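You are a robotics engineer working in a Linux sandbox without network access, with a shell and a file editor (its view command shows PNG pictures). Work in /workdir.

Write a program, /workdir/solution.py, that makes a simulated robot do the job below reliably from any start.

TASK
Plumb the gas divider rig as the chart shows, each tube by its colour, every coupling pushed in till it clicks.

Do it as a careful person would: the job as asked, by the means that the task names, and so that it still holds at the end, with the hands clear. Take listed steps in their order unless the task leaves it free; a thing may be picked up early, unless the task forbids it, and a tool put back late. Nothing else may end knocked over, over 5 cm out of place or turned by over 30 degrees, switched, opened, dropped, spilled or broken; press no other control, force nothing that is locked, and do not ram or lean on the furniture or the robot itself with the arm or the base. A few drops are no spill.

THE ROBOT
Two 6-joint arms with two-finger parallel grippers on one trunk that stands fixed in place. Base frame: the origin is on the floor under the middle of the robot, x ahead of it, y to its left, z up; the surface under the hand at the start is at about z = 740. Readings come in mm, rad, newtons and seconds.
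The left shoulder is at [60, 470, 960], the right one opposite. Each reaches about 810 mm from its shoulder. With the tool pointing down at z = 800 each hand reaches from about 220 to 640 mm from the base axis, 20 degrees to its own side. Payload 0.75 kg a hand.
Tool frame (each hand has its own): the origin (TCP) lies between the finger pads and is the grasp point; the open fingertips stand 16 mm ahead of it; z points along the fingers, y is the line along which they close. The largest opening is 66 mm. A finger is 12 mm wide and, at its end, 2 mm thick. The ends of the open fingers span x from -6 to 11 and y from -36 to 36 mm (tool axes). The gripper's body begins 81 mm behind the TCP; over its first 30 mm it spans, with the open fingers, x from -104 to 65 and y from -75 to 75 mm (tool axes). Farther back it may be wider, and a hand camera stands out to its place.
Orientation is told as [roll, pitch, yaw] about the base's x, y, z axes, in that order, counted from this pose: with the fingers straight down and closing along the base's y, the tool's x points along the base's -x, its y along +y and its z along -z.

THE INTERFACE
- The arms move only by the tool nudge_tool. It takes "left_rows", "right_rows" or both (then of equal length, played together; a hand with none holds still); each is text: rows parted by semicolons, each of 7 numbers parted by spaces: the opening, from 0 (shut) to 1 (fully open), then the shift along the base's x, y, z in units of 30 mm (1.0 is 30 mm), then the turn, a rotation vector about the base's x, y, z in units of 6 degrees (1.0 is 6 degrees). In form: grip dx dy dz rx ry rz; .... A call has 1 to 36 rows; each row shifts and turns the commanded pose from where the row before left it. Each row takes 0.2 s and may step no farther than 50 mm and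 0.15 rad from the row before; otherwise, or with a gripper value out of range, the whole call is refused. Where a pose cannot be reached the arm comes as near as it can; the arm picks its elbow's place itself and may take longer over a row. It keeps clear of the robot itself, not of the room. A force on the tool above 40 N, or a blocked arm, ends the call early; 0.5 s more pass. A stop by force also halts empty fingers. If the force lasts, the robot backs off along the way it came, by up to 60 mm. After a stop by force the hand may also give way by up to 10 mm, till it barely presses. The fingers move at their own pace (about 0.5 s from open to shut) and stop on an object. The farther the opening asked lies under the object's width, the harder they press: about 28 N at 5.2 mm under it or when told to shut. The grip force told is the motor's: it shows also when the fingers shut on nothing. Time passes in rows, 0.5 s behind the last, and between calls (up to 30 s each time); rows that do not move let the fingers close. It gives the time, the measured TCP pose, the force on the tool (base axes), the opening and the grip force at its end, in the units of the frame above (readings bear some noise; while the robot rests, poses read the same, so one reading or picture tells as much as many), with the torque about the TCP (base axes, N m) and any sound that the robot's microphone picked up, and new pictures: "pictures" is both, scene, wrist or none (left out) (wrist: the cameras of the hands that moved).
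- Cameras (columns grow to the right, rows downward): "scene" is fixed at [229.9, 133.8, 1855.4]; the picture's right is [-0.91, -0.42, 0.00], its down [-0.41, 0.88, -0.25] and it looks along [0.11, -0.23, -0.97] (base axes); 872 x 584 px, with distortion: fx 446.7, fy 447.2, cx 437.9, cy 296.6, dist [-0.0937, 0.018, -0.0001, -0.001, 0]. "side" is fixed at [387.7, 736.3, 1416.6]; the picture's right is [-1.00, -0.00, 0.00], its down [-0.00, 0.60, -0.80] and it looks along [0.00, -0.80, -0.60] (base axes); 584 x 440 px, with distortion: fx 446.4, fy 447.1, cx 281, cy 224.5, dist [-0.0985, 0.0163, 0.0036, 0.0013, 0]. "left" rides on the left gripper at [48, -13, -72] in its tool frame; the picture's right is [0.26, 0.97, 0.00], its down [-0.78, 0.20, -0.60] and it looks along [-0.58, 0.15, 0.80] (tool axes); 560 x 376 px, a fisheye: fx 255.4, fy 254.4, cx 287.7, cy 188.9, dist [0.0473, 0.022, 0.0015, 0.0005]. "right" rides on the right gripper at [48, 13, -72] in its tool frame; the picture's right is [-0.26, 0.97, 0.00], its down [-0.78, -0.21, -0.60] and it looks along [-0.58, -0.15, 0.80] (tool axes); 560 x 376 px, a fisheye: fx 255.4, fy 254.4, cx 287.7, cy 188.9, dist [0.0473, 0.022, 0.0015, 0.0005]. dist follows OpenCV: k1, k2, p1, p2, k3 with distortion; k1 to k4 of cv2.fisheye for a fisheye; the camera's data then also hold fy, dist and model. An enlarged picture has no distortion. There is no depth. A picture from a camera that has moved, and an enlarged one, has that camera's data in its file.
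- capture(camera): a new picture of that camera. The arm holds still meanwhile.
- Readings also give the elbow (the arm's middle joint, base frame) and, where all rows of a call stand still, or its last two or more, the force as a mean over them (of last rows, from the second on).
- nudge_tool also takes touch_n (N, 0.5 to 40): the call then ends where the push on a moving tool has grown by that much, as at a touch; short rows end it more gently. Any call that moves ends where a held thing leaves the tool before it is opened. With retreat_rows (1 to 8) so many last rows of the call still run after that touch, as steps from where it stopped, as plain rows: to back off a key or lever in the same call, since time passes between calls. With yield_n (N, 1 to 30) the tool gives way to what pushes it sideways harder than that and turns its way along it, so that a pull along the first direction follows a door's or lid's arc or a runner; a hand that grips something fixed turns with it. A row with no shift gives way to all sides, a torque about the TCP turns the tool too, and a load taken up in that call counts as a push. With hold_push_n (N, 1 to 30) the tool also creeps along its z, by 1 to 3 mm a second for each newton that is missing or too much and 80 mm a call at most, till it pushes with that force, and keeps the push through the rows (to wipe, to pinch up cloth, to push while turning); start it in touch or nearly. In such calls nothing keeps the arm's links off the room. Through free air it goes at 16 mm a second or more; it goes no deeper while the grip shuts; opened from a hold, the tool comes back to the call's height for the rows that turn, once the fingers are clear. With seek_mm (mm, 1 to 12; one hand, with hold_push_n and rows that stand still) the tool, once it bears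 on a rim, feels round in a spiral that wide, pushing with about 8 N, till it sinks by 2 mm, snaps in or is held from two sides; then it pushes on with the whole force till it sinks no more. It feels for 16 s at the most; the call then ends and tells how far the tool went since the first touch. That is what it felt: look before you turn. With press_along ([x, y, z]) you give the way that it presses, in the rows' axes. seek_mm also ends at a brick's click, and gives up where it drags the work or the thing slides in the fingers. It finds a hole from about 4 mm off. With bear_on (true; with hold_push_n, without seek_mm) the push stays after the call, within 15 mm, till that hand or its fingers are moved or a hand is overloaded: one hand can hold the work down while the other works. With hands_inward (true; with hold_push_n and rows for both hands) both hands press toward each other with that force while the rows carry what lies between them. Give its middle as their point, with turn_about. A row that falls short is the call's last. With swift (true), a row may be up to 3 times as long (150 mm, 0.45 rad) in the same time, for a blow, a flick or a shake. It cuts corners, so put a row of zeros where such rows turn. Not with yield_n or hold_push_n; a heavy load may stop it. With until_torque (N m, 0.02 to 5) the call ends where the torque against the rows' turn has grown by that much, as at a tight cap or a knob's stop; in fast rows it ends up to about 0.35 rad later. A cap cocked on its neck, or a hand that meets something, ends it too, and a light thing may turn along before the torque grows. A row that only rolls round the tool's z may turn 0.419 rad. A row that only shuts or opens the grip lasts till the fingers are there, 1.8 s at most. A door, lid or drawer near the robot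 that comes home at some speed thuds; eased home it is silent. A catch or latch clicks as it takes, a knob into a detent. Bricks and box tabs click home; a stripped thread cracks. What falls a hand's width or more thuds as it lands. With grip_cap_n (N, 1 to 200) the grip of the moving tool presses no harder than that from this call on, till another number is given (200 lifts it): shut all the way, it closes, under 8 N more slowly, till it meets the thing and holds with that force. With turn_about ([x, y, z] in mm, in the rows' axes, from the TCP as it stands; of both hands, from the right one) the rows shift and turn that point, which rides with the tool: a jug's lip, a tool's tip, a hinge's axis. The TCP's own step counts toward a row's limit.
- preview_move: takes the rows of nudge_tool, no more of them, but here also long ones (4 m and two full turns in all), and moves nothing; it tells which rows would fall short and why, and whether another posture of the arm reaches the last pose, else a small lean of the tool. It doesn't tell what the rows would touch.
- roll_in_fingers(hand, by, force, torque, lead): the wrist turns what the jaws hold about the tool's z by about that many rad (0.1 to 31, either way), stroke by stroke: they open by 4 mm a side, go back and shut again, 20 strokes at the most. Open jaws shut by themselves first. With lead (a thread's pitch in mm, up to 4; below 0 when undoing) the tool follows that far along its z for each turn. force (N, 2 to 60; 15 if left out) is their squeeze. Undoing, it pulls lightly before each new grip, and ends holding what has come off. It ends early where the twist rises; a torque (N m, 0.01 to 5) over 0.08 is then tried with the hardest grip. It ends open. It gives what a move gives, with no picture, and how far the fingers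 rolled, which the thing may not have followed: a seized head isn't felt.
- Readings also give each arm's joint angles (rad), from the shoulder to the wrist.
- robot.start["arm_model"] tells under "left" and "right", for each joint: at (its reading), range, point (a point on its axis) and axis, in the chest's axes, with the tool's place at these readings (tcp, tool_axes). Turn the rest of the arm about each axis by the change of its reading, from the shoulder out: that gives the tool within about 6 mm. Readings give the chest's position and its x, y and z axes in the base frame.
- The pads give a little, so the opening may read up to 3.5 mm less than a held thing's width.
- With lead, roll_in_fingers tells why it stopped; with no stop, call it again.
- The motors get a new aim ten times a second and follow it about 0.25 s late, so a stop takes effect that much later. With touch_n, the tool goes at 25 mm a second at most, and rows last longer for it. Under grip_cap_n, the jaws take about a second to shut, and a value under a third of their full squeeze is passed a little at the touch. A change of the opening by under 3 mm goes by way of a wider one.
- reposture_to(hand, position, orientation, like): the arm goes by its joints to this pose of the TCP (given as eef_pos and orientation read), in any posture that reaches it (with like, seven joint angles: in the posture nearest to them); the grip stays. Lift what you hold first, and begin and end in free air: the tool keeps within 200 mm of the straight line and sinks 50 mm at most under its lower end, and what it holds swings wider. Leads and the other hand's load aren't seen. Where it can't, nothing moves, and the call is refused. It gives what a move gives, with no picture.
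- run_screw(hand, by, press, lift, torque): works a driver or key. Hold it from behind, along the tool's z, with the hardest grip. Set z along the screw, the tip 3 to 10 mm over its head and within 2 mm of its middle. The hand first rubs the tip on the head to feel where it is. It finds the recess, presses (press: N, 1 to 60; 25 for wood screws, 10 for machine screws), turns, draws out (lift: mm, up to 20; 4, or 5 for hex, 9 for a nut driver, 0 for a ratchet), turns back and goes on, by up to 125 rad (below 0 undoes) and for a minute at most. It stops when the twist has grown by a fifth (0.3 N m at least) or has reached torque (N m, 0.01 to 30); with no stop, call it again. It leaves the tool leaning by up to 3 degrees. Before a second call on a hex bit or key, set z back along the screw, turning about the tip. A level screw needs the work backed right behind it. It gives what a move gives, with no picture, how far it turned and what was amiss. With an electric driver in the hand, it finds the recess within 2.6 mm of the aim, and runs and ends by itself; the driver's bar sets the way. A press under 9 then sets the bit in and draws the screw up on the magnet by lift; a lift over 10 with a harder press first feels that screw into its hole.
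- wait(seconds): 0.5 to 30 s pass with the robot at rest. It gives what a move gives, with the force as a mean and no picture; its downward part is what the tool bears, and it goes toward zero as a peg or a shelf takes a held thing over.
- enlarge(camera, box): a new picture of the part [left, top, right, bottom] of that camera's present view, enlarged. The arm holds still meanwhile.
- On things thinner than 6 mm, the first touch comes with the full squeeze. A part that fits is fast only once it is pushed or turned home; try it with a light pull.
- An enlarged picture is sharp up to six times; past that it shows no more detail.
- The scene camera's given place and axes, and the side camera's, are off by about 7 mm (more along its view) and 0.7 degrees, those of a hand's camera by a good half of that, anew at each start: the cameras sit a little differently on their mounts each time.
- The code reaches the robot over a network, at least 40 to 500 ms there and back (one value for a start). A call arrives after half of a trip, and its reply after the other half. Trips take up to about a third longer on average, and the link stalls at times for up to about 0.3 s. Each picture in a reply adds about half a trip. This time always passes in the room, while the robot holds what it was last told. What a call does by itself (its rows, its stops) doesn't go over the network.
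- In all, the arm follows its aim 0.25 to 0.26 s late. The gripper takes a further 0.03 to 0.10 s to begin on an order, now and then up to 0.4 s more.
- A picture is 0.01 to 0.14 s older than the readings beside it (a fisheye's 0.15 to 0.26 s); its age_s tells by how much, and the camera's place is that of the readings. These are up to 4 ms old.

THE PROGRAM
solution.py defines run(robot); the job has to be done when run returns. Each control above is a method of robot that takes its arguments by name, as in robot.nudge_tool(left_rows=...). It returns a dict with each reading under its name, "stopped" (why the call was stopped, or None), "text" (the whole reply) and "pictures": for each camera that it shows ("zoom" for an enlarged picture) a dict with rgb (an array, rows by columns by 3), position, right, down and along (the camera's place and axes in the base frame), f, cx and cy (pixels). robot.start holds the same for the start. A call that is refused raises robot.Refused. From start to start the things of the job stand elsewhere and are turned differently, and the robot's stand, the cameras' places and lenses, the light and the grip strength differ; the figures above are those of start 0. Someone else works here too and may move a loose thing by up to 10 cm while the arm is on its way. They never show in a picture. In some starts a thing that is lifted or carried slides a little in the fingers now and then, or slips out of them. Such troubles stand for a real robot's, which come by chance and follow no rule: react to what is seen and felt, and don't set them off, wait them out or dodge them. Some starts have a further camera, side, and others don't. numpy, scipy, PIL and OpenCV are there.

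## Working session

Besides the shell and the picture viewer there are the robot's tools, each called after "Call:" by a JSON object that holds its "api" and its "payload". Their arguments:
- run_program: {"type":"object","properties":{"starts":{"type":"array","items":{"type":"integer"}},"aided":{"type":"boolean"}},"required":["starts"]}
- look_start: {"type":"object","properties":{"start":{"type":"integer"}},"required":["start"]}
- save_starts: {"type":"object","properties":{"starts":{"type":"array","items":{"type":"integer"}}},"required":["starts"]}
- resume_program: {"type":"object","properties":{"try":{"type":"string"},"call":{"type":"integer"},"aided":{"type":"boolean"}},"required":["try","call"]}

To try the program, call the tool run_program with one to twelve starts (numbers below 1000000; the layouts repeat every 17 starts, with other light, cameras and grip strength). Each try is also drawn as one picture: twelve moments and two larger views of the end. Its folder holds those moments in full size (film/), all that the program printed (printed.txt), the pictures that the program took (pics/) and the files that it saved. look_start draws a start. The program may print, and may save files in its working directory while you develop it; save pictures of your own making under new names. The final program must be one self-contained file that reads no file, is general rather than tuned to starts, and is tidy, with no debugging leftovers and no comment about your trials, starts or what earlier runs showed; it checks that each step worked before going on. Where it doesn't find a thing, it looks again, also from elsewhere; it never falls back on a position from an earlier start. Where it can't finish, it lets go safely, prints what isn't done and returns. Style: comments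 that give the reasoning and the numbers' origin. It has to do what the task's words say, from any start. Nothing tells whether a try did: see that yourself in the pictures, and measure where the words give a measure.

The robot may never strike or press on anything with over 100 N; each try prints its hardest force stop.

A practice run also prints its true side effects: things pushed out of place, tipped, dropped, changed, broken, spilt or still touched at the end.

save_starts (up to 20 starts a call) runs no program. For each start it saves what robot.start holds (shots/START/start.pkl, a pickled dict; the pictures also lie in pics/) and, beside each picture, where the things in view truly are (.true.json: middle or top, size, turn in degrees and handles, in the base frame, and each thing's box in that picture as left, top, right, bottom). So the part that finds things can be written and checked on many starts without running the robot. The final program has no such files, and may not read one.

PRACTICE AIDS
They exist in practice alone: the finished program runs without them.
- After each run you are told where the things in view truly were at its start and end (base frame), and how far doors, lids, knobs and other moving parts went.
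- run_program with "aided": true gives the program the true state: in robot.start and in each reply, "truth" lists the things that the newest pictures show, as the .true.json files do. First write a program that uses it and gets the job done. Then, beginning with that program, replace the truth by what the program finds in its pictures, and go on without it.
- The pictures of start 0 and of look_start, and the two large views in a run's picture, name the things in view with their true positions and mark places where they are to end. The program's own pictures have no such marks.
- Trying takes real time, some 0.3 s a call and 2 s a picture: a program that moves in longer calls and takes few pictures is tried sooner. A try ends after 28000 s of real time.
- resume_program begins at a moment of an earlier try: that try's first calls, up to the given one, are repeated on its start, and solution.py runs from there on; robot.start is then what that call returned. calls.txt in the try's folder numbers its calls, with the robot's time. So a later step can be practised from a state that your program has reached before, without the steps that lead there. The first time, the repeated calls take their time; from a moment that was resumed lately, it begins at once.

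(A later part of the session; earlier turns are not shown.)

```bash
cd /workdir; cat src/a_base.py src/b_vision.py
```

```text
"""Plumbs the gas divider rig: five coloured tubes, ten push-in couplings.

The arms' readings are degrees off, so the program first calibrates each arm and its camera on the rig's row of
ports and on its own fingertips.  Then, one coupling at a time, it maps the bench with the hand cameras, picks a
coupling that lies free, measures it in the fingers, aims it at its port and pushes till it clicks.

Lengths are in mm and angles in rad, unless a name or a comment says degrees.  A pose is (position, 3 x 3 axes).
Places are in the rig's frame: origin on the bench under the leftmost port, x into the panels, y to the left, z up.
"""
import itertools
from collections import Counter, namedtuple

import cv2
import numpy as np
from scipy.ndimage import map_coordinates
from scipy.optimize import least_squares
from scipy.spatial import cKDTree

DEG = np.pi / 180
X, Y, Z = np.eye(3)
DOWNWARD = np.diag([-1.0, 1.0, -1.0])       # the tool's axes at zero roll, pitch and yaw

# ---------------------------------------------------------------------------------------------------------------
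# The things of the job.  Sizes are measured in calibrated pictures; where the things stand is found anew each time.

BENCH = 740.0               # its height in the robot's base frame
PORT_NAMES = ['supply SPAN', 'supply AIR', 'scrubber IN', 'scrubber OUT', 'divider SPAN', 'divider AIR',
              'divider MIX', 'flow meter IN', 'flow meter OUT', 'analyser feed IN']
PORTS = np.array([[0, -s, 40.0] for s in (0, 74, 184, 250, 344, 412, 480, 574, 640, 752)])
RING_RADIUS = 12.1          # outer edge of the dark line round a port's brass disc
BRASS_RADIUS = 11.1         # inner edge of that line
BORE_RADIUS = 3.5           # the dark middle
# The five cases, the scrubber's cartridge and the room behind them with the chart, as (low corner, high corner).
CASES = np.array([[[0, -112, 0], [80, 38, 100]], [[0, -282, 0], [80, -152, 100]], [[0, -517, 0], [100, -307, 140]],
                  [[0, -672, 0], [90, -542, 160]], [[0, -802, 0], [80, -702, 100]],
                  [[12, -240, 0], [62, -194, 170]], [[115, -900, 0], [400, 150, 400]]], float)
# What the chart shows: the two ports of each tube, the left one first.
CHART = {'yellow': (1, 2), 'red': (0, 4), 'blue': (3, 5), 'green': (6, 7), 'purple': (8, 9)}
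HUES = {'red': 0, 'yellow': 47, 'green': 135, 'blue': 215, 'purple': 275}      # degrees, after white balance
BRASS_HUE = 40

# A coupling along its own axis, counted from the middle of its coloured body: (from, to, radius).
BODY, COLLAR, STEM = (-14.0, 14.0, 7.3), (-20.0, -14.0, 4.5), (14.0, 28.0, 3.0)
TUBE_RADIUS, TUBE_LENGTH = 2.0, 400.0
LYING = 7.0                 # height of the axis of a coupling on the bench

# ---------------------------------------------------------------------------------------------------------------
# The hand, in the tool frame.  For a finger, y counts outward from the inner face of its tip.

# Three straight edges of a finger that its camera sees against the room: front, tip and rear.
FINGER_EDGES = np.array([[[-1.25, 0, 16], [-12.0, 2.9, -15]], [[8.45, 0, 16], [-1.25, 0, 16]],
                         [[12.9, 11.1, -5], [8.45, 2.65, 16]]])
# Cross sections of a finger, from the tip up: z, x from, x to, y from, y to.
FINGER = np.array([[16, -1.3, 8.5, 0, 2.7], [-30, -17, 18.2, 4.3, 21], [-37, -19.5, 24.5, 5, 25],
                   [-47, -23, 27, 6, 30], [-62, -23, 22, 7, 34]])
# The slide bar, the hand camera and the housing that stands out ahead, as (low corner, high corner).
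HAND_BOXES = np.array([[[-40, -35, -96], [38, 35, -81]], [[-22, -75, -96], [22, 75, -62]],
                       [[36, -27, -92], [65, 27, -62]], [[-116, -24, -135], [-84, 24, -95]],
                       [[-84, -24, -140], [-60, 24, -106]]], float)
# Middle of the pads, 5 mm from their end: there lies a coupling's axis when the fingertips touch the bench.
PAD = np.array([3.5, 0, 11.0])
FULL_OPENING = 66.0
PICK_OPENING = 30.0         # 8 mm to spare on each side of a coupling


class Setback(Exception):
    """A step didn't work; the job goes on from a fresh look at the bench."""


def unit(v):
    return v / np.maximum(np.linalg.norm(v, axis=-1, keepdims=True), 1e-12)


def rotation(vector):
    return cv2.Rodrigues(np.asarray(vector, float))[0]


def rotation_vector(axes):
    sine = np.array([axes[2, 1] - axes[1, 2], axes[0, 2] - axes[2, 0], axes[1, 0] - axes[0, 1]]) / 2
    return unit(sine) * np.arctan2(np.linalg.norm(sine), (np.trace(axes) - 1) / 2)


def wrap(angle):
    return (angle + np.pi) % (2 * np.pi) - np.pi


def heading(yaw, pitch=0.0, roll=0.0):
    """Axes whose x points along yaw, raised by pitch, and rolled about that line."""
    return rotation(Z * yaw) @ rotation(-Y * pitch) @ rotation(X * roll)


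def hand_axes(yaw, tilt, roll=0.0):
    """Tool axes with the fingers pointing down, swung forward by tilt, and rolled about the level line along yaw."""
    return heading(yaw, 0, roll) @ rotation(-Y * tilt) @ DOWNWARD


def to_world(pose, points):
    return pose[0] + points @ pose[1].T


def to_local(pose, points):
    return (points - pose[0]) @ pose[1]


def compose(outer, inner):
    return to_world(outer, inner[0]), outer[1] @ inner[1]


def invert(pose):
    return -pose[0] @ pose[1], pose[1].T


def shifted(pose, shift):
    return pose[0] + shift, pose[1]


def grid(*ranges):
    return np.stack(np.meshgrid(*ranges, indexing='ij'), -1).reshape(-1, len(ranges))


# ---------------------------------------------------------------------------------------------------------------
# Arms

class Arm:
    """One arm's kinematics, calibration and newest readings.

    Its six angles are: waist, upper arm from the vertical, elbow bend, forearm roll, wrist bend and wrist roll.
    What the readings are off by is, to about a millimetre, a fixed offset in each angle and in the shoulder's pose.
    """

    def __init__(self, name, start):
        self.name = name
        self.side = 1 if name == 'left' else -1
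        model = start['arm_model'][name]
        shoulder, elbow, wrist = (np.array(model['point'][i]) for i in (1, 3, 5))
        self.upper, self.fore = np.linalg.norm(elbow - shoulder), np.linalg.norm(wrist - elbow)
        self.reach = np.linalg.norm(np.array(model['tcp']) - wrist)
        self.told_shoulder = shoulder + np.array(start['chest position'])
        # Until the rig is found, places count from the bench's level under the robot.
        self.shoulder = self.told_shoulder - Z * BENCH, np.eye(3)
        self.offsets = np.zeros(6)
        self.read(start)
        picture = start['pictures'][name]
        camera = np.array(picture['position']) - self.told_shoulder, camera_axes(picture)
        self.mount = self.told_mount = compose(invert(self.chain(self.read_angles)), camera)
        self.lens = Lens(picture)

    def read(self, reply):
        roll, pitch, yaw = reply[self.name + '_orientation']
        pose = np.array(reply[self.name + '_eef_pos']) - self.told_shoulder, heading(yaw, -pitch, roll) @ DOWNWARD
        self.read_angles = self.solve(pose, bent_back=reply[self.name + '_joint angles'][5] < 0)
        self.opening = reply[self.name + '_opening']
        self.force = np.array(reply[self.name + '_ft_force'])

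    def chain(self, q):
        """The tool's pose from the shoulder."""
        waist = rotation(Z * q[0])
        fore = waist @ rotation(Y * (q[1] + q[2]))
        axes = fore @ rotation(Z * q[3]) @ rotation(Y * q[4]) @ rotation(Z * q[5])
        elbow = self.upper * waist @ np.array([np.sin(q[1]), 0, np.cos(q[1])])
        return elbow + self.fore * fore[:, 2] + self.reach * axes[:, 2], axes

    def solve(self, pose, bent_back=False):
        """The inverse of chain(), elbow up.  Out of reach the arm comes out straight, which strain() refuses."""
        x, y, z = pose[0] - self.reach * pose[1][:, 2]
        cosine = (x * x + y * y + z * z - self.upper ** 2 - self.fore ** 2) / (2 * self.upper * self.fore)
        bend = np.arccos(min(cosine, 1))
        lean = np.arctan2(np.hypot(x, y), z) - np.arctan2(self.fore * np.sin(bend),
                                                          self.upper + self.fore * np.cos(bend))
        waist = np.arctan2(y, x)
        m = (rotation(Z * waist) @ rotation(Y * (lean + bend))).T @ pose[1]
        s = -1 if bent_back else 1
        return np.array([waist, lean, bend, np.arctan2(s * m[1, 2], s * m[0, 2]),
                         s * np.arccos(min(m[2, 2], 1)), np.arctan2(s * m[2, 1], -s * m[2, 0])])

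    def forward(self, angles):
        return compose(self.shoulder, self.chain(angles))

    def inverse(self, pose):
        return self.solve(compose(invert(self.shoulder), pose))

    @property
    def angles(self):
        return self.read_angles + self.offsets

    @property
    def pose(self):
        return self.forward(self.angles)


# ---------------------------------------------------------------------------------------------------------------
# Pictures

def camera_axes(picture):
    u, _, vt = np.linalg.svd(np.array([picture['right'], picture['down'], picture['along']], float).T)
    return u @ vt


class Lens:
    """Pixels from directions in the camera's own axes and back, for a fisheye or an enlarged picture."""

    def __init__(self, picture):
        self.focal = np.array([picture['f'], picture.get('fy', picture['f'])], float)
        self.centre = np.array([picture['cx'], picture['cy']], float)
        self.fisheye = np.array(picture['dist']) if picture.get('model') == 'fisheye' else None
        self.size = np.array(picture['rgb'].shape[1::-1])

    def _bend(self, angle):
        return angle * np.polyval(np.r_[self.fisheye[::-1], 1], angle * angle)

    def pixels(self, points):
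        if self.fisheye is None:
            flat = points[..., :2] / np.maximum(points[..., 2:], 1e-3)
        else:
            off_axis = np.linalg.norm(points[..., :2], axis=-1, keepdims=True)
            flat = unit(points[..., :2]) * self._bend(np.arctan2(off_axis, points[..., 2:]))
        return flat * self.focal + self.centre

    def rays(self, pixels):
        flat = (np.asarray(pixels, float) - self.centre) / self.focal
        if self.fisheye is None:
            return unit(np.concatenate([flat, np.ones_like(flat[..., :1])], -1))
        table = np.linspace(0, 1.6, 800)
        angle = np.interp(np.linalg.norm(flat, axis=-1, keepdims=True), self._bend(table), table)
        return np.concatenate([unit(flat) * np.sin(angle), np.cos(angle)], -1)


class View:
    """A hand camera's picture, white-balanced, with the arm's readings at that moment."""

    def __init__(self, arm, picture):
        self.arm, self.read_angles, self.opening = arm, arm.read_angles, arm.opening
        self.lens = Lens(picture)
        rgb = cv2.GaussianBlur(np.asarray(picture['rgb'], np.float32), (0, 0), 0.6)
        # Bench, panels and walls are grey and fill most of any picture, so the median colour is the cast.
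        light = rgb[::4, ::4].reshape(-1, 3) + 1
        light = light[light.min(1) > 0.5 * np.percentile(light.min(1), 85)]
        self.rgb = rgb / np.median(light / light.mean(1, keepdims=True), 0).astype(np.float32)
        self.level = float(np.median(light))
        self.hsv = cv2.cvtColor(self.rgb, cv2.COLOR_RGB2HSV)
        self.seen, self.masks = self.beyond_fingers(), {}
        self.place()

    def place(self):
        """Sets the tool's and the camera's pose by the arm's present calibration."""
        self.tool = self.arm.forward(self.read_angles + self.arm.offsets)
        self.pose = compose(self.tool, self.arm.mount)

    def project(self, points):
        return self.lens.pixels(to_local(self.pose, points))

    def rays(self, pixels):
        return self.lens.rays(pixels) @ self.pose[1].T

    def at_height(self, pixels, height):
        rays = self.rays(pixels)
        return self.pose[0] + rays * (height - self.pose[0][2]) / np.minimum(rays[..., 2:], -1e-3)

    def scale(self, points):
        """Pixels to a millimetre at these points."""
        local = to_local(self.pose, points)
        return self.lens.focal[0] / (local[..., 2] if self.lens.fisheye is None else np.linalg.norm(local, axis=-1))

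    def mask(self, hue, strength=1.0):
        """1 where the picture has this hue.  The tubes' hues lie 45 degrees or more apart; the bench is grey."""
        if (hue, strength) not in self.masks:
            h, s, v = cv2.split(self.hsv)
            self.masks[hue, strength] = ((abs((h - hue + 180) % 360 - 180) < 22) & (s > 0.3 * strength)
                                         & (s * v > 0.13 * strength * self.level)).astype(np.uint8)
        return self.masks[hue, strength]

    def verdict(self, colour):
        """1 on a tube of this colour, -1 where there is none, and 0 where it is faint, hidden or may be the rig."""
        if colour not in self.masks:
            tinted = sum(self.mask(hue) for hue in HUES.values()) + self.mask(HUES[colour], 0.55)
            own = (self.mask(HUES[colour]) > 0) & ~self._on_rig(colour)
            self.masks[colour] = own.astype(np.int8) - ((tinted == 0) & (self.seen > 0))
        return self.masks[colour]

    def _on_rig(self, colour):
        """Where this colour may be the rig's: yellow on the brass ports, any colour behind the grey front panels."""
        on_rig = self.mask(HUES[colour]) > 0
        rays = self.rays(np.argwhere(on_rig)[:, ::-1])
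        points = (self.pose[0] - rays * self.pose[0][0] / np.maximum(rays[:, :1], 1e-3))[:, None, 1:]
        on_panel = ((points > CASES[:5, 0, 1:] + 6) & (points < CASES[:5, 1, 1:] - 6)).all(2).any(1)
        on_port = np.linalg.norm(points - PORTS[:, 1:], axis=2).min(1) < RING_RADIUS + 3
        on_rig[on_rig] = (points[:, 0, 1] > -3) & (~on_panel | (on_port & (colour == 'yellow')))
        return on_rig

    def tint(self, hue):
        """How much of this hue each pixel has.  It is linear in the light, so blur doesn't shift its edges."""
        h, s, v = cv2.split(self.hsv)
        return s * v * np.clip(2.2 - abs((h - hue + 180) % 360 - 180) / 18, 0, 1) / self.level

    def beyond_fingers(self, sides=(1, -1)):
        """1 where the picture shows the room, 0 on these fingers and outside the fisheye's circle."""
        seen = np.ones(self.rgb.shape[:2], np.uint8)
        if self.lens.fisheye is not None:
            seen = cv2.circle(seen * 0, tuple(int(c) for c in self.lens.centre), int(1.18 * self.lens.focal[0]), 1, -1)
        for corners in finger_points(self.opening, 5, sides):
            pixels = self.lens.pixels(to_local(self.arm.mount, corners))
            cv2.fillConvexPoly(seen, cv2.convexHull(pixels.clip(-5e3, 5e3).astype(np.int32)), 0)
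        return cv2.erode(seen, np.ones((5, 5), np.uint8))


def finger_points(opening, count, sides=(1, -1)):
    """For each convex stretch of each finger, the corners of so many cross sections, in the tool frame."""
    return [np.vstack([grid(s[1:3], side * (s[3:5] + opening / 2), s[:1]) for s in np.linspace(a, b, count)])
            for side in sides for a, b in zip(FINGER, FINGER[1:])]


def sample(image, pixels, outside=np.nan):
    return map_coordinates(image, [pixels[..., 1], pixels[..., 0]], np.float32, order=1, cval=outside)


def fit_outline(outline, image, start, spread, reaches, least_step, prior=None):
    """Moves a model till its outline lies on the image's edges.

    outline(x) gives a function from parameters to the pixels of the edge points in sight at x, and for each point
    the direction in which the image should fall.  Edges are sought within each of the reaches (pixels) in turn.
    Gives the parameters, and which points ended on an edge.
    """
    x = np.array(start, float)
    prior = x.copy() if prior is None else prior
    half = max(0.8, reaches[-1] / 3)
    for reach in reaches:
        pixels_at, normals = outline(x)
        pixels = pixels_at(x)
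        offsets = np.linspace(-reach, reach, 41 + 2 * int(reach))
        probes = pixels[:, None] + offsets[:, None] * normals[:, None]
        across = half * normals[:, None]
        along = across[..., ::-1] * [1, -1]
        steps = np.nan_to_num(sum(sample(image, probes + k * along - across) - sample(image, probes + k * along + across)
                                  for k in (-1, 0, 1)) / 3)
        best = (steps * (1 - 0.3 * (offsets / reach) ** 2)).argmax(1)
        index = np.arange(len(best))
        edges, weights = probes[index, best], np.clip(steps[index, best] / least_step - 0.5, 0, 1)
        noise = reach / 5

        def misses(y):
            return ((pixels_at(y) - edges) * normals).sum(1) / noise

        x = least_squares(lambda y: np.r_[soften(misses(y)) * weights, (y - prior) / spread], x, x_scale=spread,
                          max_nfev=8).x
    return x, (abs(misses(x)) < 2) & (weights > 0.3)


def soften(misses):
    """Residuals whose squares grow only logarithmically (Cauchy's loss), so that wrong matches count little."""
    return np.sign(misses) * np.sqrt(np.log1p(misses * misses))


def left_normals(pixels, ahead):
    return unit(ahead - pixels)[:, ::-1] * [-1, 1]


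def fit_mount(view):
    """The camera's true place on the hand, from the edges of the open fingers, and the share of them found."""
    points, ahead = [], []
    for side, ((a, b), count) in itertools.product((1, -1), zip(FINGER_EDGES, (14, 6, 12))):
        line = np.linspace(a + 0.12 * (b - a), a + 0.88 * (b - a), count) + Y * view.opening / 2
        points.append(line * [1, side, 1])
        ahead.append((line + side * 0.01 * (b - a)) * [1, side, 1])
    points, ahead = np.vstack(points), np.vstack(ahead)
    told = view.arm.told_mount

    def mount(x):
        return told[0] + x[:3], told[1] @ rotation(x[3:])

    def pixels_at(x, which=points):
        return view.lens.pixels(to_local(mount(x), which))

    normals = left_normals(pixels_at(np.zeros(6)), pixels_at(np.zeros(6), ahead))
    grey = view.rgb.mean(2) / view.level
    dark = -np.minimum(grey, 0.9)
    # The mount is off by about 4 mm each way; try all shifts up to four times that, then refine the best.
    shifts = grid(*[np.arange(-16, 16.1, 1.0)] * 3)
    trial = view.lens.pixels((points[::2] - told[0] - shifts[:, None]) @ told[1])
    pixel = view.lens.focal[0] / 100
    falls = sample(dark, trial - pixel * normals[::2], 0) - sample(dark, trial + pixel * normals[::2], 0)
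    start = np.r_[shifts[falls.clip(-0.1, 0.3).sum(1).argmax()], 0, 0, 0]
    x, found = fit_outline(lambda x: (pixels_at, normals), -grey, start,
                           np.r_[[4.0] * 3, [0.2 * DEG] * 3], pixel * np.array([1.5, 0.8, 0.5]), 0.05, np.zeros(6))
    return mount(x), found.mean()


# ---------------------------------------------------------------------------------------------------------------
# Ports

def find_discs(view):
    """Pixels of the middles of brass ellipses with a dark middle."""
    brass = view.mask(BRASS_HUE)
    middles = []
    for contour in cv2.findContours(brass, cv2.RETR_EXTERNAL, cv2.CHAIN_APPROX_NONE)[0]:
        if len(contour) < 14:
            continue
        middle, (short, long), angle = cv2.fitEllipse(contour)
        if not 0.3 * long < short or short < 3 or not np.all((np.array(middle) > long / 2)
                                                             & (middle < view.lens.size - long / 2)):
            continue
        rim = contour[:, 0] - np.array(middle)
        radii = np.linalg.norm(rim @ rotation(Z * angle * DEG)[:2, :2] / [short / 2, long / 2], axis=1)
        darker = sample(view.rgb[..., 0], np.array([middle]))[0] / np.median(sample(view.rgb[..., 0], middle + 0.7 * rim))
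        if np.sqrt(np.mean((radii - 1) ** 2)) * short / 2 < 0.42 + 0.005 * short and darker < 0.85:
            middles.append(middle)
    return np.array(middles).reshape(-1, 2)


def name_discs(view, discs):
    """Which port each disc is, as {port: pixel}, from the row's uneven spacing alone.

    A camera that is turned wrongly shows the row under a projective map.  Each three discs matched to three ports
    give such a map; the right one brings at least three more discs onto ports.
    """
    points = view.at_height(discs, PORTS[0, 2])[:, :2]
    order = np.argsort(-points[:, 1])
    points, discs = points[order], discs[order]
    places = -PORTS[:, 1]
    triples = places[np.array(list(itertools.combinations(range(len(places)), 3)))]
    best, best_score = {}, 0
    for three in map(list, itertools.combinations(range(len(points)), 3)):
        along = unit(points[three[2]] - points[three[0]])
        t = (points - points[three[1]]) @ along
        in_line = abs((points - points[three[0]]) @ [along[1], -along[0]]) < 6
        if in_line.sum() < 6 or not in_line[three[1]] or np.diff(t[three]).min() < 30:
            continue
        # place = (a t + b) / (c t + 1)
        system = np.stack([np.broadcast_to(t[three], triples.shape), np.ones_like(triples), -triples * t[three]], -1)
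        a, b, c = np.linalg.solve(system, triples[..., None]).transpose(1, 0, 2)
        misses = abs(((a * t + b) / (c * t + 1))[..., None] - places)
        near = (misses.min(2) < 5) & in_line
        likely = (abs(np.log(abs(a - b * c))) < 0.3) & (abs(c) < 8e-4)     # what 10 degrees of error can do
        scores = (near * (1 - misses.min(2) / 10)).sum(1) * likely[:, 0] * (near.sum(1) >= 6)
        k = scores.argmax()
        if scores[k] > best_score:
            best_score, best = scores[k], {int(misses[k, i].argmin()): discs[i] for i in np.flatnonzero(near[k])}
    return best


def fit_port(view, middle, hidden):
    """Where a port truly is by this close view, and how many edge points say so.  hidden(pixels) masks the coupling."""
    angles = np.linspace(0, 2 * np.pi, 60, endpoint=False)
    outward = np.c_[0 * angles, np.cos(angles), np.sin(angles)]
    # The picture darkens inward at the ring's outer edge and at the bore, and outward at the edge of the brass.
    points = np.vstack([outward * RING_RADIUS, outward * BRASS_RADIUS, outward[::2] * BORE_RADIUS])
    falls = np.vstack([-outward, outward, -outward[::2]])
    tangents = np.cross(falls, X)
    red = view.rgb[..., 0] / view.level
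    pixel = view.scale(middle)

    def outline(x):
        pixels = view.project(x + points)
        keep = (sample(view.seen, pixels, 0) > 0.5) & ~hidden(pixels)
        normals = left_normals(pixels, view.project(x + points + 0.01 * tangents))
        normals *= np.sign(((view.project(x + points + 0.01 * falls) - pixels) * normals).sum(1))[:, None]
        return (lambda y: view.project(y + points[keep])), normals[keep]

    pixels_at, normals = outline(middle)
    if len(normals) < 20:
        return middle, 0
    shifts = grid([0], *[np.arange(-7, 7.1, 0.35)] * 2)
    trial = pixels_at((middle + shifts)[:, None])
    steps = np.nan_to_num(sample(red, trial - 0.35 * pixel * normals) - sample(red, trial + 0.35 * pixel * normals))
    start = middle + shifts[steps.clip(-0.15, 0.15).sum(1).argmax()]
    x, found = fit_outline(outline, red, start, np.array([1.0, 3.0, 3.0]), pixel * np.array([0.7, 0.5, 0.4]), 0.04, middle)
    return x, int(found.sum())


# ---------------------------------------------------------------------------------------------------------------
# Couplings

def ray_hits(origin, rays, part):
    """How far each ray goes till it meets a cylinder (from, to, radius) along x; inf where it misses."""
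    low, high, radius = part
    (ox, oy, oz), (dx, dy, dz) = np.moveaxis(origin, -1, 0), np.moveaxis(rays, -1, 0)
    a, b = dy * dy + dz * dz + 1e-12, dy * oy + dz * oz
    root = b * b - a * (oy * oy + oz * oz - radius ** 2)
    half = np.sqrt(np.maximum(root, 0))
    ends = (low - ox) / (dx + 1e-12), (high - ox) / (dx + 1e-12)
    enter, leave = np.maximum((-b - half) / a, np.minimum(*ends)), np.minimum((-b + half) / a, np.maximum(*ends))
    return np.where((root > 0) & (enter < leave) & (enter > 0), enter, np.inf)


def part_in_sight(view, pose, pixels, parts):
    """Index of the part of a coupling at this pose (or at each of a stack of poses) that each pixel shows, or -1."""
    origin, rays = (view.pose[0] - pose[0])[..., None, :] @ pose[1], view.rays(pixels) @ pose[1]
    depths = np.array([ray_hits(origin, rays, part) for part in parts])
    return np.where(np.isfinite(depths.min(0)), depths.argmin(0), -1)


def best_match(views, colour, pose_of, trials, spacing=1.5):
    """Of these trial parameters, those whose drawing of a coupling agrees best with the views, and the agreement.

    That is the area in mm2, in the mean view, that has the right colour less the area that hasn't: 600 at best.
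    """
    parts = [BODY, (COLLAR[0] - 14, COLLAR[0], TUBE_RADIUS), COLLAR, STEM]
    poses = [np.array(stack) for stack in zip(*map(pose_of, trials))]
    middle = poses[0].mean(0)
    patch = grid(*[np.arange(-42, 42.1, spacing)] * 2)
    scores = np.zeros(len(trials))
    for view in views:
        scale = view.scale(middle)
        axes = view.project(poses[0] + np.linspace(-32, 26, 9)[:, None, None] * poses[1][..., 0]).reshape(-1, 2)
        pixels = view.project(middle) + scale * patch
        pixels = pixels[cKDTree(axes).query(pixels)[0] < 9 * scale]
        own = sample(np.maximum(view.verdict(colour), 2.0 * view.mask(HUES[colour]) - 1), pixels, 0)
        brass = (2 * sample(view.mask(BRASS_HUE), pixels, 0) - 1) * abs(own)
        part = part_in_sight(view, poses, pixels, parts)
        scores += np.array([own, own, -own, brass, 0 * own])[part, np.arange(len(pixels))].sum(1)
    return trials[scores.argmax()], scores.max() * spacing ** 2 / len(views)


def refine_match(views, colour, pose_of, x, steps):
    """Improves a match by trying a step either way in each parameter, with ever shorter steps."""
    moves = grid(*[(0, -step, step) if step else (0,) for step in steps])
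    for share in (1, 0.6, 0.3):
        x, score = best_match(views, colour, pose_of, x + share * moves)
    return x, score


def coupling_outline(view, pose_of, seen):
    """The outline function (see fit_outline) of a coupling's coloured body."""
    rear, front, radius = BODY
    # Parts 0 and 1 are the body and its bevelled rear end.  No edge is trusted beside the collar, which mirrors
    # the body, the tube, which bends, and the stem, whose brass looks yellow.
    parts = [(rear + 1, front, radius), (rear, front, radius - 1), (*COLLAR[:2], COLLAR[2] + 0.3),
             (-45, COLLAR[0], TUBE_RADIUS + 1), (*STEM[:2], STEM[2] + 0.5)]
    angles = np.linspace(0, 2 * np.pi, 56, endpoint=False)
    circle = np.c_[0 * angles, np.cos(angles), np.sin(angles)]

    def outline(x):
        pose = pose_of(x)
        eye = to_local(pose, view.pose[0])
        sides = np.arctan2(eye[2], eye[1]) + np.array([1, -1]) * np.arccos(min(1, radius / np.hypot(*eye[1:])))
        points = np.vstack([circle * radius + X * end for end in parts[0][:2]]
                           + [grid(np.arange(rear + 2, front, 2), [radius * np.cos(angle)], [radius * np.sin(angle)])
                              for angle in sides])
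        tangents = np.where(np.arange(len(points))[:, None] < 2 * len(circle), np.cross(X, points), X)
        pixels = view.project(to_world(pose, points))
        normals = left_normals(pixels, view.project(to_world(pose, points + 0.01 * tangents)))
        step = 0.25 * view.scale(pose[0]) * normals
        behind, ahead = (part_in_sight(view, pose, pixels + k * step, parts) for k in (-1, 1))
        falls = (behind >= 0).astype(int) - (ahead >= 0)
        keep = (falls != 0) & (behind < 2) & (ahead < 2) & (sample(seen, pixels, 0) > 0.5)
        return (lambda y: view.project(to_world(pose_of(y), points[keep]))), (normals * falls[:, None])[keep]

    return outline


def lying_pose(x):
    return x[:3], heading(x[3], x[4])


def held_pose(x):
    """A coupling's pose in the tool frame from its middle, the hand's tilt against it and its skew in the jaws."""
    return x[:3], hand_axes(x[4], x[3]).T
```

```bash
cd /workdir; cat src/c_motion.py src/d_survey.py
```

```text
# ---------------------------------------------------------------------------------------------------------------
# Moving

# Points over the hand's surface, 20 mm apart at the most.
HAND_POINTS = np.vstack([grid(*[np.linspace(a, b, 2 + int((b - a) / 20)) for a, b in box.T]) for box in HAND_BOXES]
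                        + finger_points(PICK_OPENING, 3))
# How stiff the joints are, in N m to the rad: from how far they gave way while the hand pushed on a port.
STIFFNESS = np.array([200, 500, 450, 70, 140, 50.0])


def clearance(pose):
    """Room to spare round the hand.  The fingers, which the camera watches, get 4 mm; the rest 10 mm or more."""
    points, body = to_world(pose, HAND_POINTS), HAND_POINTS[:, 2] < -60
    outside = np.maximum(CASES[:, 0] - points[:, None], points[:, None] - CASES[:, 1]).max(2).min(1)
    return min((outside - np.where(body, 10, 4)).min(), points[body, 2].min() - 2 * BODY[2])


def ramp(value, start, end):
    return max(0.0, (value / DEG - start) / (end - start))


class Hand(Arm):
    """An arm together with the calls that move it and look through its camera."""

    def __init__(self, robot, name):
        super().__init__(name, robot.start)
        self.robot = robot
        self.grip = min(1.0, self.opening / FULL_OPENING)
        # A joint moves only once its command leads by its band, which friction sets.  These first values come from
        # reversing in 1 mm steps; they change with the load, so each short reversal measures them anew.
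        self.band = np.array([3.0, 15.0, 8.5, 2.0, 3.5, 1.5]) * 1e-3
        self.usual_band = self.band.copy()
        self.lead = np.zeros(6)
        self.knows_rig = self.clicked = False

    def strain(self, angles):
        """0 for an easy posture, 1 at the edge of the reach, of a joint's range, or of the wrist's dead point."""
        q = angles - self.offsets
        return max(ramp(q[1], 68, 78.5), ramp(q[2], 65, 25), ramp(abs(q[3]), 120, 160), ramp(q[4], 24, 11),
                   ramp(q[4], 108, 122), ramp(abs(q[5]), 130, 168))

    def route(self, start, poses, pace=30.0):
        """Joint angles, one set per row, that take the TCP from the start angles in straight lines through the poses.

        The wrist's joints turn evenly, so that the way between two good postures never crosses its dead point.
        """
        route = [start]
        for pose in poses:
            first, last = route[-1], self.inverse(pose)
            origin = self.forward(first)[0]
            count = int(max(np.linalg.norm(pose[0] - origin), 300 * abs(last - first).max()) / pace) + 1
            for share in np.arange(1, count) / count:
                q = first + share * (last - first)
                for _ in range(5):
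                    q[:3] += 0.7 * (self.inverse((origin + share * (pose[0] - origin), self.forward(q)[1])) - q)[:3]
                route.append(q)
            route.append(last)
        return route[1:]

    def passable(self, route):
        """Whether a route is in reach and clear of the rig.  It may begin in a tight spot if it gets no tighter."""
        strains = [self.strain(q) for q in route]
        gaps = [clearance(self.forward(q)) for q in route]
        return max(strains) <= max(1.15, strains[0]) and min(gaps) >= min(-1.0, gaps[0])

    def play(self, aims, rest, **options):
        """Takes the command through these joint aims, holds it for some rows, and gives the last reply."""
        poses = [self.forward(q) for q in [self.read_angles + self.lead] + aims]
        steps = []
        for a, b in zip(poses, poses[1:]):
            shift, turn = b[0] - a[0], rotation_vector(b[1] @ a[1].T)
            parts = int(max(np.linalg.norm(shift) / 45, np.linalg.norm(turn) / 0.14)) + 1
            steps += [np.r_[shift / 30, turn / (6 * DEG)] / parts] * parts
        rows = [' '.join('%.5f' % v for v in (self.grip, *step)) for step in steps + [np.zeros(6)] * rest]
        while rows:
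            reply = self.robot.nudge_tool(**{self.name + '_rows': ';'.join(rows[:36])}, **options)
            rows = [] if reply['stopped'] else rows[36:]
            self.read(reply)
            self.clicked |= any(sound in str(reply.get('heard')) for sound in ('snap', 'click'))
        return reply

    def follow(self, route, rest=1, touching=False, **options):
        """Moves along a route, each joint's command leading by its band.  A stop raises Setback."""
        before, old_lead = self.read_angles, self.lead
        lead, turned_at, aims = self.lead, self.angles, []
        for q in route:
            moving = abs(q - turned_at) > 1e-3
            lead = np.where(moving, self.band * np.sign(q - turned_at), lead)
            turned_at = np.where(moving, q, turned_at)
            aims.append(q - self.offsets + lead)
        reply = self.play(aims, rest, **options)
        moved, trailing = self.read_angles - before, aims[-1] - self.read_angles
        way = np.sign(lead)
        at_edge = (moved * way > 1.5e-3) | (trailing * way > self.band)
        if not touching and not reply['stopped'] and abs(moved[:3]).max() < 0.15:
            reversed_now = at_edge & (old_lead * way < -0.9 * self.band)
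            measured = np.clip((trailing * way + self.band) / 2, 0.5 * self.usual_band, 1.6 * self.usual_band)
            self.band = np.where(reversed_now, measured, self.band)
        self.lead = trailing if touching else np.where(at_edge, way * self.band, trailing.clip(-self.band, self.band))
        print('   ', getattr(self.robot, 'n', 0), self.name, self.pose[0].round(1), 'err', (self.pose[0] - self.forward(route[-1])[0]).round(1), (rotation_vector(self.pose[1] @ self.forward(route[-1])[1].T) / DEG).round(1), 'q', (self.read_angles / DEG).round().astype(int), 'dq', ((self.angles - route[-1]) * 1e3).round().astype(int), 'band', (self.band * 1e3).round().astype(int), 'F', self.force, self.opening, reply['stopped'] or '', reply.get('heard', ''), reply['time'], flush=True)  #D
        self.check(reply)
        return reply

    def move(self, *poses, pace=30.0, **options):
        return self.follow(self.route(self.angles, poses, pace), **options)

    def travel(self, pose, via=(), **options):
        """Goes through free air: straight if that is clear of the rig, else drawn back and up on the way."""
        here = via[-1] if via else self.pose
        for lift in (None, [-50, 0, 30], [-90, 0, 100]):
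            detour = [] if lift is None else [shifted(here, lift), shifted(pose, lift)]
            route = self.route(self.angles, [*via, *detour, pose])
            if self.passable([self.angles] + route):
                return self.follow(route, **options)
        raise Setback('no clear way for the %s arm' % self.name)

    def press(self, pose, force):
        """Pushes with the pads from this pose.

        A command that merely lies farther ahead makes the soft wrist swerve, which cocks a coupling and jams it.  So
        each joint's command leads by just what that joint gives way under its share of the force.
        """
        q = self.inverse(pose)
        levers = np.array([to_world(self.forward(q + 1e-3 * turn), PAD) - to_world(pose, PAD) for turn in np.eye(6)])
        way = ((self.inverse(shifted(pose, unit(force))) - q) / 3e-4).clip(-1, 1)
        aim = q - self.offsets + way * self.band + levers @ force / STIFFNESS
        reply = self.play([(self.read_angles + self.lead + aim) / 2, aim], 1)
        self.lead = aim - self.read_angles
        print('   ', getattr(self.robot, 'n', 0), 'press', force[0], (self.pose[0] - pose[0]).round(1), (rotation_vector(self.pose[1] @ pose[1].T) / DEG).round(1), 'F', self.force, reply['stopped'] or '', reply.get('heard', ''), [(t['centre'], t['yaw'], t['tilt']) for t in reply.get('truth', []) if 'coupling' in t['name'] and np.linalg.norm(np.array(t['centre']) - reply[self.name + '_eef_pos']) < 45])  #D
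        self.check(reply)

    def check(self, reply):
        if reply['stopped']:
            self.lead = np.zeros(6)     # a stop sets the command to where the arm is
            raise Setback('the %s arm %s' % (self.name, reply['stopped']))

    def relax(self):
        """Takes the command back to where the arm is, so that it presses on nothing."""
        self.play([self.read_angles], 1)
        self.lead = np.zeros(6)

        self.grip = opening / FULL_OPENING
        self.play([], 1)

    def stand_aside(self):
        """To its own side of the bench, above the rig's height and out of the other arm's way."""
        pose = self.shoulder[0] + [290, 0, 20], DOWNWARD
        if np.linalg.norm(self.pose[0] - pose[0]) > 40:
            self.travel(pose, rest=0) if self.knows_rig else self.move(pose, rest=0)

    def look_from(self, pose):
        # A fisheye picture is up to 0.26 s old and the arm follows 0.26 s late: two rows of rest cover both.
        reply = (self.travel if self.knows_rig else self.move)(pose, rest=2, pictures='wrist')
        return View(self, reply['pictures'][self.name])

    def zoom(self, points):
        """An enlarged view that takes in these points."""
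        local = to_local(compose(self.pose, self.mount), points)
        pixels = self.lens.pixels(local)
        middle, half = (pixels.min(0) + pixels.max(0)) / 2, np.clip(np.ptp(pixels, axis=0).max() / 2, 45, 150)
        middle = middle.clip(half, self.lens.size - half)
        box = [int(v) for v in np.r_[middle - half, middle + half]]
        return View(self, self.robot.enlarge(camera=self.name, box=box)['pictures']['zoom'])


# ---------------------------------------------------------------------------------------------------------------
# Calibration

class Survey:
    """Finds where an arm stands against the rig, and its joints' offsets, from views of the ports."""

    # The TCP's x, its distance in y from the arm's own end of the row, and z; then yaw toward the arm's own side,
    # tilt and roll in degrees.  They spread each joint over its working range and keep the ports above the fingers.
    POSTURES = [(-130, 90, 225, -15, 15, 0), (-100, 170, 170, -50, 20, -15), (-90, 170, 100, -15, 30, -15),
                (-110, 300, 130, -15, 38, 0), (-110, 340, 150, 10, 36, 25), (-110, 190, 170, 15, 30, 10)]
    # How far each parameter is usually off: the shoulder's place (unknown along the bench) and lean, the six joints
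    # (the waist also takes up the rig's yaw), and the camera's turn about the pads.
    SPREAD = np.r_[500, 500, 5, np.array([0.5, 0.5, 4, 0.7, 0.7, 2, 2, 2.5, 0.3, 0.3, 0.3]) * DEG]

    def __init__(self, hand):
        self.hand, self.place, self.mount = hand, hand.shoulder[0], hand.mount
        self.sightings = []             # (view, {port: pixel})
        self.x = np.zeros(len(self.SPREAD))

    def _misses(self, x):
        """Applies the parameters to the arm, and gives how far the ports then show from their places, in mm."""
        turn = rotation(x[11:])
        self.hand.shoulder = self.place + x[:3], rotation([x[3], x[4], 0])
        self.hand.offsets = x[5:11].copy()
        self.hand.mount = compose((PAD - turn @ PAD, turn), self.mount)
        misses = []
        for view, named in self.sightings:
            view.place()
            ports = PORTS[list(named)]
            misses.append((view.project(ports) - list(named.values())) / view.scale(ports)[:, None])
        return np.vstack(misses)

    def _adjust(self):
        for noise in (8.0, 1.0):
            self.x = least_squares(lambda x: np.r_[3 * soften(self._misses(x).ravel() / noise), x / self.SPREAD],
                                   self.x, x_scale=np.minimum(self.SPREAD, 10), max_nfev=12, ftol=1e-3).x
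        return np.linalg.norm(self._misses(self.x), axis=1)

    @staticmethod
    def _match(view):
        """Names the discs by where the ports are expected; the whole row may be shifted by up to 30 mm."""
        discs = find_discs(view)
        gaps = (discs[:, None] - view.project(PORTS)) / view.scale(PORTS)[:, None]
        best = {}
        for shift in sorted(gaps[np.linalg.norm(gaps, axis=2) < 30], key=np.linalg.norm):
            near = np.argwhere(np.linalg.norm(gaps - shift, axis=2) < 14)
            best = max(best, {int(port): discs[disc] for disc, port in near}, key=len)
        return best

    def _find_row(self):
        """Looks for the row of ports from several places well above everything on the bench."""
        side = self.hand.side
        for x, y, tilt in ((300, 150, 35), (280, 60, 42), (350, 240, 25), (340, 330, 35), (260, 150, 15)):
            view = self.hand.look_from((np.array([x, side * y, 240]), hand_axes(-side * 20 * DEG, tilt * DEG)))
            named = name_discs(view, find_discs(view))
            print('row', self.hand.name, sorted(named))  #D
            if named:
                self.sightings.append((view, named))
                places = view.at_height(np.array(list(named.values())), PORTS[0, 2])
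                self.x[:2] = np.median(PORTS[list(named)] - places, 0)[:2]
                self._adjust()
                self.hand.knows_rig = True
                return
        raise Setback("the %s camera doesn't find the rig's ports" % self.hand.name)

    def run(self):
        hand = self.hand
        hand.grip = 0.0                 # shut fingers hide the least
        self._find_row()
        for farther in (0, 40):
            for x, y, z, yaw, tilt, roll in self.POSTURES:
                place = np.array([x - farther, -y if hand.side > 0 else PORTS[-1, 1] + y, z + farther])
                pose = place, hand_axes(hand.side * yaw * DEG, tilt * DEG, -hand.side * roll * DEG)
                if hand.strain(hand.inverse(pose)) > 1 or clearance(pose) < 25:
                    print('skip posture', x, y, z, hand.strain(hand.inverse(pose)), clearance(pose))  #D
                    continue
                view = hand.look_from(pose)
                named = self._match(view)
                if named:
                    self.sightings.append((view, named))
                    before = np.linalg.norm(self._misses(self.x), axis=1)[-len(named):].round(1)  #D
                    self._adjust()
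                    print('posture', sorted(named), before)  #D
            misses = self._adjust()
            print('survey', len(misses), np.percentile(misses, [50, 90, 100]).round(2), self.x[:3].round(1), (self.x[3:] / DEG).round(2))  #D
            if len(self.sightings) >= 5 and np.median(misses) < 1.5:
                return
        raise Setback("the %s camera's views of the ports don't agree" % hand.name)
```

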